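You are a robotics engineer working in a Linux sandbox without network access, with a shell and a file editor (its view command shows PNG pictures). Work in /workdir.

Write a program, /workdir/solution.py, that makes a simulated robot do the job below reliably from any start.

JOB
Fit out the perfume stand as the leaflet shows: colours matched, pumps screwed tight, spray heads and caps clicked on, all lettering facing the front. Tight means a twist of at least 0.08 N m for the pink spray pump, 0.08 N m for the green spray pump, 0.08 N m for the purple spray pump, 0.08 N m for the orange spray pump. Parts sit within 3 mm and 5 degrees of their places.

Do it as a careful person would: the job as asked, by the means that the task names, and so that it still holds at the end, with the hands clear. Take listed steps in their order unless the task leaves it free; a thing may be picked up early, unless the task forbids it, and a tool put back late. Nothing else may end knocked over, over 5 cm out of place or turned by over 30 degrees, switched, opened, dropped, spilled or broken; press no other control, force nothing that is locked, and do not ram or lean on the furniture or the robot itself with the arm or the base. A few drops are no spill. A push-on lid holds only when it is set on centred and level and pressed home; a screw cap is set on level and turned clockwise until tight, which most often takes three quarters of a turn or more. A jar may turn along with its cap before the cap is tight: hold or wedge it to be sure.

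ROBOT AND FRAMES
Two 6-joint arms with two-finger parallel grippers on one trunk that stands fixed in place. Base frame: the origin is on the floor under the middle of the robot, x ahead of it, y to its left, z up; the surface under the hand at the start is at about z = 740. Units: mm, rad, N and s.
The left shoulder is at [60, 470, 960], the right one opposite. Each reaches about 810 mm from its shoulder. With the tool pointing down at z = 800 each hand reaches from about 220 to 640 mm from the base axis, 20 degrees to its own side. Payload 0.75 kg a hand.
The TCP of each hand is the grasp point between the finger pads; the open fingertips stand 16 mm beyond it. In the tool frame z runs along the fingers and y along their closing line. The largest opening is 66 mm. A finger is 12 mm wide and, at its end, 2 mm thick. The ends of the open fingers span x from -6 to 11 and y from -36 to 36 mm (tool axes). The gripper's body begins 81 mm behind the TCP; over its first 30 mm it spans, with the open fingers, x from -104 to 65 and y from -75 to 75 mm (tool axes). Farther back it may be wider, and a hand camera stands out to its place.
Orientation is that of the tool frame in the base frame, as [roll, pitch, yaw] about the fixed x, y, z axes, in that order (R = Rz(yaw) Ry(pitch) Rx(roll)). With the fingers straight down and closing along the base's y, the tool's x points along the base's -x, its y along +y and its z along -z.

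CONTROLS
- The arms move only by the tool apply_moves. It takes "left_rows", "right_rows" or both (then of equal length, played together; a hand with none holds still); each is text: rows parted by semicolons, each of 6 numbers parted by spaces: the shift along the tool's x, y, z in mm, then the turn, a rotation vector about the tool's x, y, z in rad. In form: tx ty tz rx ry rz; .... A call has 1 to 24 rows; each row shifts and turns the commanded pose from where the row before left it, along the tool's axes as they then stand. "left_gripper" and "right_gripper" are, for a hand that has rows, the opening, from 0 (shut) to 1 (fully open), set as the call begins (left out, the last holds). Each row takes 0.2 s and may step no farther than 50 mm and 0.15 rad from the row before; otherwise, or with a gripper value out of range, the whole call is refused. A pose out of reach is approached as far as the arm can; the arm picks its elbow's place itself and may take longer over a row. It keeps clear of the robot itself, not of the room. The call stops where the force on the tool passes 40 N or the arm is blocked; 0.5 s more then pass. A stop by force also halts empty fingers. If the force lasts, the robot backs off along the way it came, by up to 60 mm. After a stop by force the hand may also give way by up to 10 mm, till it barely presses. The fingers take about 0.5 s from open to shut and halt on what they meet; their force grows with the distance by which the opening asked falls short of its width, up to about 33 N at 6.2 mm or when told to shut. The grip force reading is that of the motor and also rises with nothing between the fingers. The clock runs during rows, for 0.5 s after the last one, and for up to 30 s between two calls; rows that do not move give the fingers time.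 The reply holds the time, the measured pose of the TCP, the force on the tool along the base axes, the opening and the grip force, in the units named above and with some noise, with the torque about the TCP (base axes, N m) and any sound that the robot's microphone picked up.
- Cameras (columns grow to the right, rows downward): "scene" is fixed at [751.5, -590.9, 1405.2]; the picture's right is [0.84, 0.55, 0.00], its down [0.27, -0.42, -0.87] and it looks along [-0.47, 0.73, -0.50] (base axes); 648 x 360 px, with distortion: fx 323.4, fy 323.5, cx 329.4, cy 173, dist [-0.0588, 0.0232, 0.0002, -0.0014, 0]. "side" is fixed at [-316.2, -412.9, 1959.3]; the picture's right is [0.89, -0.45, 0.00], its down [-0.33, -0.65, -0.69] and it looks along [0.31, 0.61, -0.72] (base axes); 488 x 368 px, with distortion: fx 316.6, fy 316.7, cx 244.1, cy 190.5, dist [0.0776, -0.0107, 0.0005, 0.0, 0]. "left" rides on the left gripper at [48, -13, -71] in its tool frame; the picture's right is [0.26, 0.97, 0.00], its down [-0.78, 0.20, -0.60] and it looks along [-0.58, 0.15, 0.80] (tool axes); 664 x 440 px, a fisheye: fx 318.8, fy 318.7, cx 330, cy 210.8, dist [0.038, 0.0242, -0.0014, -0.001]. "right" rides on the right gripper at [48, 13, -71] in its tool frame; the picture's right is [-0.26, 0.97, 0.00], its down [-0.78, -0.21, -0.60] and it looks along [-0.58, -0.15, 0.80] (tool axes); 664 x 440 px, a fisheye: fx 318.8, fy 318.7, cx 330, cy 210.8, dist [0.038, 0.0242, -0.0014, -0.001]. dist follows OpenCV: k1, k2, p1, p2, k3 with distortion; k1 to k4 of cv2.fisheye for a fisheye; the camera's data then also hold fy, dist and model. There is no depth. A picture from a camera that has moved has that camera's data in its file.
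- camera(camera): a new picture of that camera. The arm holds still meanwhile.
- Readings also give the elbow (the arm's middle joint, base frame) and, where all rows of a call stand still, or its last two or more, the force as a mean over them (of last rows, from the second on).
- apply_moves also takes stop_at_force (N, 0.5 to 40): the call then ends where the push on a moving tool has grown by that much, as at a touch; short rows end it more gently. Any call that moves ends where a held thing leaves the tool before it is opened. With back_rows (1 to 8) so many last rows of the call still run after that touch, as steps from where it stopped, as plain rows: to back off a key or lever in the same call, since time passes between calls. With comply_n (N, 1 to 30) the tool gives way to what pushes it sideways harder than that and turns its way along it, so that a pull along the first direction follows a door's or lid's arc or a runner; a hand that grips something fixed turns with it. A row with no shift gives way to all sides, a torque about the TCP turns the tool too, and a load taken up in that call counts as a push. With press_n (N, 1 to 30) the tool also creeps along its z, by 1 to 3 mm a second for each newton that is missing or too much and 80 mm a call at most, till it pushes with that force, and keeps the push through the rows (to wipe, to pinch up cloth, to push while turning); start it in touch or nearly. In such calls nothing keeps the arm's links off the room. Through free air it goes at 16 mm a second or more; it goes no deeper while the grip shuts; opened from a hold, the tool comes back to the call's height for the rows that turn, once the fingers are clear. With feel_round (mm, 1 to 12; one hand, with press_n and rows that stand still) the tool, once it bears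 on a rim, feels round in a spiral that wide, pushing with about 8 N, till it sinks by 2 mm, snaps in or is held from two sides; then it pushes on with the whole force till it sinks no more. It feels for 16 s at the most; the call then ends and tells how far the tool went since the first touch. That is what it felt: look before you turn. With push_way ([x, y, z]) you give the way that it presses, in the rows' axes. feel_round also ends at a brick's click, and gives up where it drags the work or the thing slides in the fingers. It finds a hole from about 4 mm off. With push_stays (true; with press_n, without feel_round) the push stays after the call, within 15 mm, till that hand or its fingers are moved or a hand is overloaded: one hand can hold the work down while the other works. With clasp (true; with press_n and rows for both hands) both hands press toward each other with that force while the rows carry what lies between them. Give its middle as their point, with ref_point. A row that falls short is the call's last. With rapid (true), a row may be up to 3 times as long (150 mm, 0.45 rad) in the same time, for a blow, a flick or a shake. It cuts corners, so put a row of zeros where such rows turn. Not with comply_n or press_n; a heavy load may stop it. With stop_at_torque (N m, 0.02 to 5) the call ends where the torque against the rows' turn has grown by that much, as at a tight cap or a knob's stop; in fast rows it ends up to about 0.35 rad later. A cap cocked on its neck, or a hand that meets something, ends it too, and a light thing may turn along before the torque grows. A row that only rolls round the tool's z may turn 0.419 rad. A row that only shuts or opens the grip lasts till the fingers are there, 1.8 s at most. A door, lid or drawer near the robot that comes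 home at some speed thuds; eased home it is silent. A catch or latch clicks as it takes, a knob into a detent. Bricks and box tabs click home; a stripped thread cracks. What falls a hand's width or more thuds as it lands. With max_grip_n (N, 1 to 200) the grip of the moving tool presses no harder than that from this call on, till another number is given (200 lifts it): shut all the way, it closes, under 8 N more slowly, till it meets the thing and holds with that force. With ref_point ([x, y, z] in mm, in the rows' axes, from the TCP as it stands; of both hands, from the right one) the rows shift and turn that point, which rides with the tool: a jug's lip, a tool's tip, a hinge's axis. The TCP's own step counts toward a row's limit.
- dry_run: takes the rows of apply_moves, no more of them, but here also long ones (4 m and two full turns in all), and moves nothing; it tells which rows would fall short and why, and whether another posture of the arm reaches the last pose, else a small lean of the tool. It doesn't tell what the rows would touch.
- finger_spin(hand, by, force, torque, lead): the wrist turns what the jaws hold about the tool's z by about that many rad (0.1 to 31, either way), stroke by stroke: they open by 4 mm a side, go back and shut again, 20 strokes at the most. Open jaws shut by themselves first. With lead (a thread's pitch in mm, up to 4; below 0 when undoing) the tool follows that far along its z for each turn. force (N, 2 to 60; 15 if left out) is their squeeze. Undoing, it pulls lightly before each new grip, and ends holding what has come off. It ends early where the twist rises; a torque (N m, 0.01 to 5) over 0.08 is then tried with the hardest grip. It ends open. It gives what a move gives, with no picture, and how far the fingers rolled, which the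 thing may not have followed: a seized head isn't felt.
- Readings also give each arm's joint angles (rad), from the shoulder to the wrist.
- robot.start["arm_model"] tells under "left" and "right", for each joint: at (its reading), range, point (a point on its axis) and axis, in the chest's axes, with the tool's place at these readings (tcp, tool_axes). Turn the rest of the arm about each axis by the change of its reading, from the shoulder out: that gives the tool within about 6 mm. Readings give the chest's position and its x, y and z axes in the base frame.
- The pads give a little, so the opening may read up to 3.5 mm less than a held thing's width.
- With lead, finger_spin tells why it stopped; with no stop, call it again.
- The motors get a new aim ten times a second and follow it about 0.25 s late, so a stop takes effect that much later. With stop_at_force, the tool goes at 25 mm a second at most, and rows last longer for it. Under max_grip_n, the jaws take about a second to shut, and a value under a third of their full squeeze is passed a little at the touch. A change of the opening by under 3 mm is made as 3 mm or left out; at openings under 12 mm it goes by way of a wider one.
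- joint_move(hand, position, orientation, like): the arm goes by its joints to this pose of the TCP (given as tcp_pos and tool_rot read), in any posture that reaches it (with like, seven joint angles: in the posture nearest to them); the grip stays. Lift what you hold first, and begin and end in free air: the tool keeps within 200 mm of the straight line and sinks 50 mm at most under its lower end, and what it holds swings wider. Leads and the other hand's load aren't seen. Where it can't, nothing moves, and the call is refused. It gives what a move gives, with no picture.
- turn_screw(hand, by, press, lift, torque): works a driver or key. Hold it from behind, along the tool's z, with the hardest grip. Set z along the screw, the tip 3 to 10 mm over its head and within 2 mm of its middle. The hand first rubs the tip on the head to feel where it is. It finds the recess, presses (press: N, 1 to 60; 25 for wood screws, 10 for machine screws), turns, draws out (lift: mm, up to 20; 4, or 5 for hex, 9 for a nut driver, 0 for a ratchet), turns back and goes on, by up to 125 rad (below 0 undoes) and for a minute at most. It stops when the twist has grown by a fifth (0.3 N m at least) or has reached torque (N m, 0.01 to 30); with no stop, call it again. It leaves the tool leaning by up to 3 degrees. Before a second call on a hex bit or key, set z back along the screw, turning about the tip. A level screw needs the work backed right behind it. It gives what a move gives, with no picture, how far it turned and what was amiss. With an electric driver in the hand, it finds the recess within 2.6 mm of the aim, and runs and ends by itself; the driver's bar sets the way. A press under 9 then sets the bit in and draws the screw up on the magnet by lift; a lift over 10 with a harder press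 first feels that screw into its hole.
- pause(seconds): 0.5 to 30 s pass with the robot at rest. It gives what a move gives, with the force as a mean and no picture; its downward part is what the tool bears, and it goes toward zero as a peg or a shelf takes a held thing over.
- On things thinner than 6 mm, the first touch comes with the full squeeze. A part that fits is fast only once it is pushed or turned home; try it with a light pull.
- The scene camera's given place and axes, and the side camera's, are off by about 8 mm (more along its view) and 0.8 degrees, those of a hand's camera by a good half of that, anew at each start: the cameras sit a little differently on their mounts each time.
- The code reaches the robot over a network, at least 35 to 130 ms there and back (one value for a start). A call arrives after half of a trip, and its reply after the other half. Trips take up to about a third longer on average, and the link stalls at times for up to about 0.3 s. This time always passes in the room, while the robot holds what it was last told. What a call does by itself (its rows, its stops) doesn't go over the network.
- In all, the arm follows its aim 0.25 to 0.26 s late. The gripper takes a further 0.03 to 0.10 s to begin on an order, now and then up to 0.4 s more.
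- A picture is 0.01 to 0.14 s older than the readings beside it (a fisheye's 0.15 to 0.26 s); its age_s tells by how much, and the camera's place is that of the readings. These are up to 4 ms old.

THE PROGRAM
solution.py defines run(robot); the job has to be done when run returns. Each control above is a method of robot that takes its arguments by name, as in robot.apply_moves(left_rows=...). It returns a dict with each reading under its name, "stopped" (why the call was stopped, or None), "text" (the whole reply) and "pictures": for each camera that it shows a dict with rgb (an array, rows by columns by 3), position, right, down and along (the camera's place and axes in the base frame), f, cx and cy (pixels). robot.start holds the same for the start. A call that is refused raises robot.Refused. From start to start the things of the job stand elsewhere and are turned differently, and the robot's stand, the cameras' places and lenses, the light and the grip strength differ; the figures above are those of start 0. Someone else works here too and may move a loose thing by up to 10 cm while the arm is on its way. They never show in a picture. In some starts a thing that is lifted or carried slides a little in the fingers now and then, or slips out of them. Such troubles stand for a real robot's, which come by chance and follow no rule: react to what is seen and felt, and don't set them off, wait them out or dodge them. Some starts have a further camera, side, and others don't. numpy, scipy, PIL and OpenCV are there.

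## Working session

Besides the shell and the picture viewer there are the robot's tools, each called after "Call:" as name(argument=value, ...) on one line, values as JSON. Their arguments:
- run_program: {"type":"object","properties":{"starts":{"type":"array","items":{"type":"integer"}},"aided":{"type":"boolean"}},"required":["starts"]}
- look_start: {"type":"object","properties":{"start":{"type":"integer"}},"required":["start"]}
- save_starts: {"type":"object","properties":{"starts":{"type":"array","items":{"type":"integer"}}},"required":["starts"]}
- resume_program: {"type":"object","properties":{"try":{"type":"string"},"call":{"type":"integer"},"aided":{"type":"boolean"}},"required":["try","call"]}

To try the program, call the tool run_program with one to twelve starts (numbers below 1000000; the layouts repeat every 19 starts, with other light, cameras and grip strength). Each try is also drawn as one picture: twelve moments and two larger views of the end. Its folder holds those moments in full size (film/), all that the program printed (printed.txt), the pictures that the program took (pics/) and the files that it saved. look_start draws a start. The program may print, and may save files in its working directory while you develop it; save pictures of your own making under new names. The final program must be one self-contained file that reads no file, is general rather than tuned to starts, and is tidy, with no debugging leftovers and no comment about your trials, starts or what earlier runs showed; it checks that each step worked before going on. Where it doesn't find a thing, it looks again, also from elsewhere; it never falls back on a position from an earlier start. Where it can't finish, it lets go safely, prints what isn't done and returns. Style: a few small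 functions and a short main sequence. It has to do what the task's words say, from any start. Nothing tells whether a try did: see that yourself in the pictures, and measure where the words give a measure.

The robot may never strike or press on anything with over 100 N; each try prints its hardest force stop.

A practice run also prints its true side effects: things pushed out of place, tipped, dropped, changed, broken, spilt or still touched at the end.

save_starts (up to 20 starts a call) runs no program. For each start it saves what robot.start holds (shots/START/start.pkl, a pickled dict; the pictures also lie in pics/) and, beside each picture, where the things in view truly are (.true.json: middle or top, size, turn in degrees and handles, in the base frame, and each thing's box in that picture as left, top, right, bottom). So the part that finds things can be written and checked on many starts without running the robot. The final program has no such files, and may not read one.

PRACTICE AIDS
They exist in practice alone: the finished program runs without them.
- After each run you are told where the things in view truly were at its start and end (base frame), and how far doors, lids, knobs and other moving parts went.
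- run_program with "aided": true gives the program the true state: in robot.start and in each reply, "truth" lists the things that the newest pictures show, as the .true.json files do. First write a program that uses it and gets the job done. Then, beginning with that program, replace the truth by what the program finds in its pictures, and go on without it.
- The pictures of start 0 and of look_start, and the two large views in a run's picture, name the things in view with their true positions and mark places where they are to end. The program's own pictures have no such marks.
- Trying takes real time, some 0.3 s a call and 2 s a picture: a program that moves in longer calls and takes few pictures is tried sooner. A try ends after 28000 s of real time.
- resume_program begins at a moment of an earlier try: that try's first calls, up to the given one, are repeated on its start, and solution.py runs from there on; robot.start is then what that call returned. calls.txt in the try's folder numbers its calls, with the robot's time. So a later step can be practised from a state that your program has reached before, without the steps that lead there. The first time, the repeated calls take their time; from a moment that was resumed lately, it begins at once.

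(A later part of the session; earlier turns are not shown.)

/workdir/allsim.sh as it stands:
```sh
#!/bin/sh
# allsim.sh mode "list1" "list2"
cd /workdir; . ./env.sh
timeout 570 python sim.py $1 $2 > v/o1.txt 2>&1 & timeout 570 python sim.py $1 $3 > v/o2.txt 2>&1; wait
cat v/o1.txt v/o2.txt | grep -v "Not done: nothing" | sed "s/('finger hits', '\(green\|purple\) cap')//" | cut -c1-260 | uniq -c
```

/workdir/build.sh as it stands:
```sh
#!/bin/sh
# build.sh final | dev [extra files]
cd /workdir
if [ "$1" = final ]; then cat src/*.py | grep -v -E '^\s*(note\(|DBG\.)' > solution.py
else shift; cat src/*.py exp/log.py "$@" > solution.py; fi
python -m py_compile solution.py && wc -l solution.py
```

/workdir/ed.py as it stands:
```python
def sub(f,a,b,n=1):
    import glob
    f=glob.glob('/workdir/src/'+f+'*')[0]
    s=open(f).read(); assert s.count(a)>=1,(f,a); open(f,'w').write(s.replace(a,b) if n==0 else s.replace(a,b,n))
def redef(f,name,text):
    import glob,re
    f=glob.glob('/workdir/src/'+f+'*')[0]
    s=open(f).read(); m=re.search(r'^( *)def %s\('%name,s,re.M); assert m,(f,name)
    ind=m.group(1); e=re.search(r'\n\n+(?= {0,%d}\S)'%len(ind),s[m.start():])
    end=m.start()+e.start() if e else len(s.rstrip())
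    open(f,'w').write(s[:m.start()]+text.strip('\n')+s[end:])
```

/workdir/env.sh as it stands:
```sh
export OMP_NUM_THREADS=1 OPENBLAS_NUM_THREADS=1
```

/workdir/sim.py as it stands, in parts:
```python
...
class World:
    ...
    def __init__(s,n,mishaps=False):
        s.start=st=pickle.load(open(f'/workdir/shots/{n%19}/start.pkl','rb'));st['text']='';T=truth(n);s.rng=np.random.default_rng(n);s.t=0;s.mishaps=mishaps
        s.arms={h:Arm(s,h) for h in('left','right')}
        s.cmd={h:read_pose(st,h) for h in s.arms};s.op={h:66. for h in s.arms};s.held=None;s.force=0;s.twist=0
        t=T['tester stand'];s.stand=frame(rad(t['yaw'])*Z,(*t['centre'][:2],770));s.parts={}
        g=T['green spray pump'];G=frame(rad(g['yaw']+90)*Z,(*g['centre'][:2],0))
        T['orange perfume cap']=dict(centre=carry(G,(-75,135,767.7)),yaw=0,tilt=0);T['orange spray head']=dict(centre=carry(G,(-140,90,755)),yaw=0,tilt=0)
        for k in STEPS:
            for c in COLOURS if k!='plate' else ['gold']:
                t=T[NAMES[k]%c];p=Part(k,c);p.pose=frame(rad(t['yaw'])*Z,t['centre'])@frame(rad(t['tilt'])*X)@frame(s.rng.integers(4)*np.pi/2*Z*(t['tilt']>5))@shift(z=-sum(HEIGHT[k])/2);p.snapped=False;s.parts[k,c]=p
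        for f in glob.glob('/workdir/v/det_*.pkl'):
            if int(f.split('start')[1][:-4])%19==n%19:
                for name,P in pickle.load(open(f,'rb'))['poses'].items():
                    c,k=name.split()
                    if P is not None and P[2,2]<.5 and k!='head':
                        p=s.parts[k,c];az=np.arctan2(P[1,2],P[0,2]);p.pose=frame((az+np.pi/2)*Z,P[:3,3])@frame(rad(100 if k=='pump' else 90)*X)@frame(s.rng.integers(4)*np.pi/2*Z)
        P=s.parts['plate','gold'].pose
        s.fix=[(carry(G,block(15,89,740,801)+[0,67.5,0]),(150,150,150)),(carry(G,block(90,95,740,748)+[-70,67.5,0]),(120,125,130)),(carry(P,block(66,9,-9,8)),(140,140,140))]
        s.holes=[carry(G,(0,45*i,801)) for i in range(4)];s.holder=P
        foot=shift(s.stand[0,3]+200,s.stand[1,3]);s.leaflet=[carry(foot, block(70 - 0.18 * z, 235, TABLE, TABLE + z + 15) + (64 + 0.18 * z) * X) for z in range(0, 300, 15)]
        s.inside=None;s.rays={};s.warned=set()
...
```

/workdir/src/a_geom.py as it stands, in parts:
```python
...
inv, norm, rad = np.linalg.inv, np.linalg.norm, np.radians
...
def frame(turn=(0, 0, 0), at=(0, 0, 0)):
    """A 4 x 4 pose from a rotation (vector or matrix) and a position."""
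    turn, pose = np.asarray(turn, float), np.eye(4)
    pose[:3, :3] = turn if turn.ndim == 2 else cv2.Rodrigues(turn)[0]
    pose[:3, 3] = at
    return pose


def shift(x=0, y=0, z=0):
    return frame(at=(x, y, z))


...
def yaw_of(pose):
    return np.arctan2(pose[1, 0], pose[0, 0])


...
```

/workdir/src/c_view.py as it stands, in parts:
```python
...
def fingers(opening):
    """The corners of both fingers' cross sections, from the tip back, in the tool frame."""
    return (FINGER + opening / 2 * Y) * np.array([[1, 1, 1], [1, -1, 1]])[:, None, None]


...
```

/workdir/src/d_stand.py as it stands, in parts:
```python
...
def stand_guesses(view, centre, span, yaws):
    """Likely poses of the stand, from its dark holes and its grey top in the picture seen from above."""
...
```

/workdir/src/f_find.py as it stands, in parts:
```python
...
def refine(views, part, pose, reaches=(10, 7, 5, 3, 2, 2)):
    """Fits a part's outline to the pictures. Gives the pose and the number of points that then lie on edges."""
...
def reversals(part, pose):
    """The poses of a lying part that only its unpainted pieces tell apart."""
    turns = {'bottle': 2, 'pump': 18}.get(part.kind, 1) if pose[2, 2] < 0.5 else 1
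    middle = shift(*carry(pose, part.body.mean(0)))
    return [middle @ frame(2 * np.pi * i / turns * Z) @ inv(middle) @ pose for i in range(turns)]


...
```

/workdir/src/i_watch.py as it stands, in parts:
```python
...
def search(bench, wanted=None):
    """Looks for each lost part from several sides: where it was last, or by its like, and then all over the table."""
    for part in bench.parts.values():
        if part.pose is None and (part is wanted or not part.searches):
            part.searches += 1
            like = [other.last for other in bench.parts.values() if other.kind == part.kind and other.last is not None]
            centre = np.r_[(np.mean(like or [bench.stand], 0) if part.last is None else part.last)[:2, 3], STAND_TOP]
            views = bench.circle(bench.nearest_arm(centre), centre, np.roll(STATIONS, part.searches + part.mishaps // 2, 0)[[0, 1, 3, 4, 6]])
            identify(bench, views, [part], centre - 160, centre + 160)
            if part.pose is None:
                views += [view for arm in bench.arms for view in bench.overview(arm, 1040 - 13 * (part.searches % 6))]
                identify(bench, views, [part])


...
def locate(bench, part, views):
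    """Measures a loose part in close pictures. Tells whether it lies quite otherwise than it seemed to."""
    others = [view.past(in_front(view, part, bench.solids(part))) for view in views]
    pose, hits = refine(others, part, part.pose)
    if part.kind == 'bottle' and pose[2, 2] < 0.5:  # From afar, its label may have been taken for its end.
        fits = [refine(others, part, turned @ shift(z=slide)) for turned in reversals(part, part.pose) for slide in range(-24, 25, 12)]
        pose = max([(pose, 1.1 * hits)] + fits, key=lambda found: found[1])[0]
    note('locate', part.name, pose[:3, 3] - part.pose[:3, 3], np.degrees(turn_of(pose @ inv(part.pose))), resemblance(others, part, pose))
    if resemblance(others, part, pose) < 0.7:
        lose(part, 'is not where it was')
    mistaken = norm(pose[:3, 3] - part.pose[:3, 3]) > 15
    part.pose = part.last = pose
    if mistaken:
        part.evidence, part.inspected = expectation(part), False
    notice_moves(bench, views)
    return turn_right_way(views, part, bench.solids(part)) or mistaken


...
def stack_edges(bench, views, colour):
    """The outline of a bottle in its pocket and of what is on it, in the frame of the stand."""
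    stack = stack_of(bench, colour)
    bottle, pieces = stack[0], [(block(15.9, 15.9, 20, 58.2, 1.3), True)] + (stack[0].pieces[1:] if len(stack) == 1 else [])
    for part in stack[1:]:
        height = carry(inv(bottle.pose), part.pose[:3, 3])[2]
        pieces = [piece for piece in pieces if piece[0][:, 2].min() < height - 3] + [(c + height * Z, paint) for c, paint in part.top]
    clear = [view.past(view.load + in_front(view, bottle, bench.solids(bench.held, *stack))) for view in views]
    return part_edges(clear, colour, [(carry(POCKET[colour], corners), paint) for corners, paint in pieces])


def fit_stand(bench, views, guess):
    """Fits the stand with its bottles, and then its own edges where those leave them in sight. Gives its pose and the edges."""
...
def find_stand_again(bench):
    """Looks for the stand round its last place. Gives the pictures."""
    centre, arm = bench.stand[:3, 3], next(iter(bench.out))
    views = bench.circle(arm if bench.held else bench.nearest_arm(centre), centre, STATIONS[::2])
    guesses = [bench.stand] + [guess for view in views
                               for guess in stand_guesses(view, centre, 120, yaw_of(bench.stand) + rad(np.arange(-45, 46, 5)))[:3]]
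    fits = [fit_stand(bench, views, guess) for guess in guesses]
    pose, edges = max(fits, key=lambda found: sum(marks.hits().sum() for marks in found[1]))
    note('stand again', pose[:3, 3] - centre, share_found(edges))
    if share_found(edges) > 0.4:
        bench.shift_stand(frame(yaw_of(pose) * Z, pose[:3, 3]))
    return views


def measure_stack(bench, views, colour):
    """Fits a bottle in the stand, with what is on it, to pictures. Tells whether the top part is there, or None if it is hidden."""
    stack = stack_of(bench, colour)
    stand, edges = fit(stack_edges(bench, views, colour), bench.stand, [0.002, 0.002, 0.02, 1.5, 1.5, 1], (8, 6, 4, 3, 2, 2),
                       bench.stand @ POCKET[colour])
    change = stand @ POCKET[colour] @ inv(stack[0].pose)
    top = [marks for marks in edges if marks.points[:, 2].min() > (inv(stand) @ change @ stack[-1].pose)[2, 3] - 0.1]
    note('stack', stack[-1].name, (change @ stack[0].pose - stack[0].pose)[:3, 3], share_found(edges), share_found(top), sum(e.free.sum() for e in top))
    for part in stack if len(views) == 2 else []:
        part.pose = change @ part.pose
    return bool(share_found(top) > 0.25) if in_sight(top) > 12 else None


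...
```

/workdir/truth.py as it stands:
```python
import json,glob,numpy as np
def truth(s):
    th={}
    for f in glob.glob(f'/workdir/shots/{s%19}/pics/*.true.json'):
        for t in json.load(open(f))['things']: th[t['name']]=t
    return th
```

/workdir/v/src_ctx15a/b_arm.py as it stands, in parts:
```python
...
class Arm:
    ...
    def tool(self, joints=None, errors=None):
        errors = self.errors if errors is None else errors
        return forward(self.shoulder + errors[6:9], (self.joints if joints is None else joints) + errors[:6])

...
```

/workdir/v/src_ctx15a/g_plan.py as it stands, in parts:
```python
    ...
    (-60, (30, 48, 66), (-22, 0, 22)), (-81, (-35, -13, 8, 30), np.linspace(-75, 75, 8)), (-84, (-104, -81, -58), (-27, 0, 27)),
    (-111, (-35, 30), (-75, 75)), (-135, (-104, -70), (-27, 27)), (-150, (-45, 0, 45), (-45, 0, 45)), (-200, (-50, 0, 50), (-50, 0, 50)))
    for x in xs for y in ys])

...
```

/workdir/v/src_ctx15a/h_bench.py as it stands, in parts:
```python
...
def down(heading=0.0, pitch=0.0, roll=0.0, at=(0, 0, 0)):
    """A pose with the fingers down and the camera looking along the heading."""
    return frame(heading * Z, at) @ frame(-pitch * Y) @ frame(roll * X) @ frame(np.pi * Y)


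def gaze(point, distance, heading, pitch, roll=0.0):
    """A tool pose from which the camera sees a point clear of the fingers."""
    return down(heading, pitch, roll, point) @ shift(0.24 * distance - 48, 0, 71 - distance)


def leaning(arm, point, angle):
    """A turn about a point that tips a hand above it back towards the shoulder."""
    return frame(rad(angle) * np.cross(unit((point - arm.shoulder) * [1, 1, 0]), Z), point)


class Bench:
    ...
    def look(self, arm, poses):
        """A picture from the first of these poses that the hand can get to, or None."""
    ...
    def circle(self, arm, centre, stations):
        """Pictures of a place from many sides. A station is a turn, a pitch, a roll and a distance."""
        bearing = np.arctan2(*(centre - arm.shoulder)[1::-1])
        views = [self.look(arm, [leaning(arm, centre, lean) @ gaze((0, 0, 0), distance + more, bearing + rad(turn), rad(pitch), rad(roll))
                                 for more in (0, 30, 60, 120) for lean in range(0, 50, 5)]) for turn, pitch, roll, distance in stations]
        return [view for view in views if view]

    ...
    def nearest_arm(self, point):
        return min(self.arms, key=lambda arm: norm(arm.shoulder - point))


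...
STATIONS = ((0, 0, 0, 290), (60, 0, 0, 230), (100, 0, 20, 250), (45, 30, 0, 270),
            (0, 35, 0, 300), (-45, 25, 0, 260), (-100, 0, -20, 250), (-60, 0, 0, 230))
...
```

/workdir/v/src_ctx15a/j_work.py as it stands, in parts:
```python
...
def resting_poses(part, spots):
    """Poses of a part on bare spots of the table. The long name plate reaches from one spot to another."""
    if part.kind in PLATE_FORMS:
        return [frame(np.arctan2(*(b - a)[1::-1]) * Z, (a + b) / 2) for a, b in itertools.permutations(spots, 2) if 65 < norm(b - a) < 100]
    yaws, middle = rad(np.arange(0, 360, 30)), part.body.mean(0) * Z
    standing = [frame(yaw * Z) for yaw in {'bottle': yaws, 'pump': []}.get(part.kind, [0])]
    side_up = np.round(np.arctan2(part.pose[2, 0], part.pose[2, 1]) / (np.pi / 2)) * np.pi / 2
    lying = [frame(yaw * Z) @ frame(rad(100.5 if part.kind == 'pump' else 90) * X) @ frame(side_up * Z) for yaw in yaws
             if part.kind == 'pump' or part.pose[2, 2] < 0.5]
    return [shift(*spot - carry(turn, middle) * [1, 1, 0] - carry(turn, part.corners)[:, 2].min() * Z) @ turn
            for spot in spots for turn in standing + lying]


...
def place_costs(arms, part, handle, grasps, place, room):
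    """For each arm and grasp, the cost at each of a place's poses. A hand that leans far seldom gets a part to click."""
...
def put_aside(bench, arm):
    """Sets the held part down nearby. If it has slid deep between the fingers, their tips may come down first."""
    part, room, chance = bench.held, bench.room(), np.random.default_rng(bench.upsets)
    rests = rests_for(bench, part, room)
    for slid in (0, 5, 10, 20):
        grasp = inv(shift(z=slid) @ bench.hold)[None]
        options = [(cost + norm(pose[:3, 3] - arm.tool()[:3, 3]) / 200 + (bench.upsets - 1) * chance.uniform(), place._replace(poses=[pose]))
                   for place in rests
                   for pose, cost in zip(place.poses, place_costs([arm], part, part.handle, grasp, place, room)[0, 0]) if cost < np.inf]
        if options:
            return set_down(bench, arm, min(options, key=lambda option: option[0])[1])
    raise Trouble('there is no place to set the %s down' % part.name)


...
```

```bash
cd /workdir && . ./env.sh && timeout 100 python - <<'E'
from ed import *
sub('g_',"""    (-111, (-35, 30), (-75, 75)), (-135, (-104, -70), (-27, 27)), (-150, (-45, 0, 45), (-45, 0, 45)), (-200, (-50, 0, 50), (-50, 0, 50)))
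    for x in xs for y in ys])""","""    (-111, (-35, 30), (-75, 75)), (-135, (-104, -70), (-27, 27)), (-150, (-45, 0, 45), (-45, 0, 45)),
    (-200, (-50, 0, 50), (-50, 0, 50))) for x in xs for y in ys])""")
sub('h_',"""        bearing = np.arctan2(*(centre - arm.shoulder)[1::-1])
        views = [self.look(arm, [leaning(arm, centre, lean) @ gaze((0, 0, 0), distance + more, bearing + rad(turn), rad(pitch), rad(roll))
                                 for more in (0, 30, 60, 120) for lean in range(0, 50, 5)]) for turn, pitch, roll, distance in stations]
""","""        bearing, views = np.arctan2(*(centre - arm.shoulder)[1::-1]), []
        for turn, pitch, roll, distance in stations:
            gazes = [gaze(distance + more, bearing + rad(turn), rad(pitch), rad(roll)) for more in (0, 30, 60, 120)]
            views.append(self.look(arm, [leaning(arm, centre, lean) @ pose for pose in gazes for lean in range(0, 50, 5)]))
""")
redef('h_','gaze','''def gaze(distance, heading, pitch, roll):
    """A tool pose from which the camera sees the origin clear of the fingers."""
    return down(heading, pitch, roll) @ shift(0.24 * distance - 48, 0, 71 - distance)
''')
sub('i_',"""            views = bench.circle(bench.nearest_arm(centre), centre, np.roll(STATIONS, part.searches + part.mishaps // 2, 0)[[0, 1, 3, 4, 6]])
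""","""            stations = np.roll(STATIONS, part.searches + part.mishaps // 2, 0)[[0, 1, 3, 4, 6]]
            views = bench.circle(bench.nearest_arm(centre), centre, stations)
""")
sub('i_',"""        fits = [refine(others, part, turned @ shift(z=slide)) for turned in reversals(part, part.pose) for slide in range(-24, 25, 12)]
""","""        fits = [refine(others, part, turned @ shift(z=slide))
                for turned in reversals(part, part.pose) for slide in range(-24, 25, 12)]
""")
sub('i_',"""        pieces = [piece for piece in pieces if piece[0][:, 2].min() < height - 3] + [(c + height * Z, paint) for c, paint in part.top]
""","""        pieces = [(corners, paint) for corners, paint in pieces if corners[:, 2].min() < height - 3]
        pieces += [(corners + height * Z, paint) for corners, paint in part.top]
""")
sub('i_',"""    guesses = [bench.stand] + [guess for view in views
                               for guess in stand_guesses(view, centre, 120, yaw_of(bench.stand) + rad(np.arange(-45, 46, 5)))[:3]]
    fits = [fit_stand(bench, views, guess) for guess in guesses]
""","""    yaws = yaw_of(bench.stand) + rad(np.arange(-45, 46, 5))
    poses = [bench.stand] + [guess for view in views for guess in stand_guesses(view, centre, 120, yaws)[:3]]
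    fits = [fit_stand(bench, views, guess) for guess in poses]
""")
sub('i_',"Fits a bottle in the stand, with what is on it, to pictures. Tells whether the top part is there, or None if it is hidden.","Fits a bottle in the stand, with what is on it. Tells whether the top part is there, or None if it is hidden.")
sub('j_',"""        return [frame(np.arctan2(*(b - a)[1::-1]) * Z, (a + b) / 2) for a, b in itertools.permutations(spots, 2) if 65 < norm(b - a) < 100]
""","""        return [frame(np.arctan2(*(b - a)[1::-1]) * Z, (a + b) / 2)
                for a, b in itertools.permutations(spots, 2) if 65 < norm(b - a) < 100]
""")
sub('j_',"""        grasp = inv(shift(z=slid) @ bench.hold)[None]
        options = [(cost + norm(pose[:3, 3] - arm.tool()[:3, 3]) / 200 + (bench.upsets - 1) * chance.uniform(), place._replace(poses=[pose]))
                   for place in rests
                   for pose, cost in zip(place.poses, place_costs([arm], part, part.handle, grasp, place, room)[0, 0]) if cost < np.inf]
        if options:
""","""        grasp, options = inv(shift(z=slid) @ bench.hold)[None], []
        for place in rests:
            costs = place_costs([arm], part, part.handle, grasp, place, room)[0, 0]
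            options += [(cost + norm(pose[:3, 3] - arm.tool()[:3, 3]) / 200 + (bench.upsets - 1) * chance.uniform(),
                         place._replace(poses=[pose])) for pose, cost in zip(place.poses, costs) if cost < np.inf]
        if options:
""")
E
grep -n "gaze(" src/*.py | cut -c1-120; ./build.sh final; python lint.py; ./allsim.sh q "11" "10"
```

```text
src/h_bench.py:10:def gaze(distance, heading, pitch, roll):
src/h_bench.py:121:            gazes = [gaze(distance + more, bearing + rad(turn), rad(pitch), rad(roll)) for more in (0
1938 solution.py
undefined set()
unused {'__init__', '_', 'run'}
attrs never read set()
long outlines 26
long measure_hold 25
max line 130 over 130: 0
[]
      1 Traceback (most recent call last):
      1   File "/workdir/sim.py", line 180, in <module>
      1     WORLD=World(n,'m' in sys.argv[1]);t0=time.time()
      1   File "/workdir/sim.py", line 22, in __init__
      1     t=T[NAMES[k]%c];p=Part(k,c);p.pose=frame(rad(t['yaw'])*Z,t['centre'])@frame(rad(t['tilt'])*X)@frame(s.rng.integers(4)*np.pi/2*Z*(t['tilt']>5))@shift(z=-sum(HEIGHT[k])/2);p.snapped=False;s.parts[k,c]=p
      1         ~~~~~^^^
      1 KeyError: 'slab'
      1 Traceback (most recent call last):
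      1   File "/workdir/sim.py", line 180, in <module>
      1     WORLD=World(n,'m' in sys.argv[1]);t0=time.time()
      1   File "/workdir/sim.py", line 22, in __init__
      1     t=T[NAMES[k]%c];p=Part(k,c);p.pose=frame(rad(t['yaw'])*Z,t['centre'])@frame(rad(t['tilt'])*X)@frame(s.rng.integers(4)*np.pi/2*Z*(t['tilt']>5))@shift(z=-sum(HEIGHT[k])/2);p.snapped=False;s.parts[k,c]=p
      1         ~~~~~^^^
      1 KeyError: 'slab'
```

```bash
cd /workdir && . ./env.sh && sed -i "s/        for k in STEPS:/        for k in STEPS[:4]+STEPS[5:]:/" sim.py && ./allsim.sh q "11" "10"; cat v/o1.txt | tail -3 | cut -c1-200
```

```text
      1 11 calls 675 views 127 sim s 1003 cpu 57 BAD [] WARN {}
      1 10 calls 634 views 124 sim s 920 cpu 51 BAD [] WARN {}
Not done: nothing
11 calls 675 views 127 sim s 1003 cpu 57 BAD [] WARN {('finger hits', 'purple cap')}
```

```bash
cd /workdir && . ./env.sh && ./build.sh final && cp -r src v/src_ctx15b && cp solution.py v/final_ctx15b.py
```

```text
1938 solution.py
```

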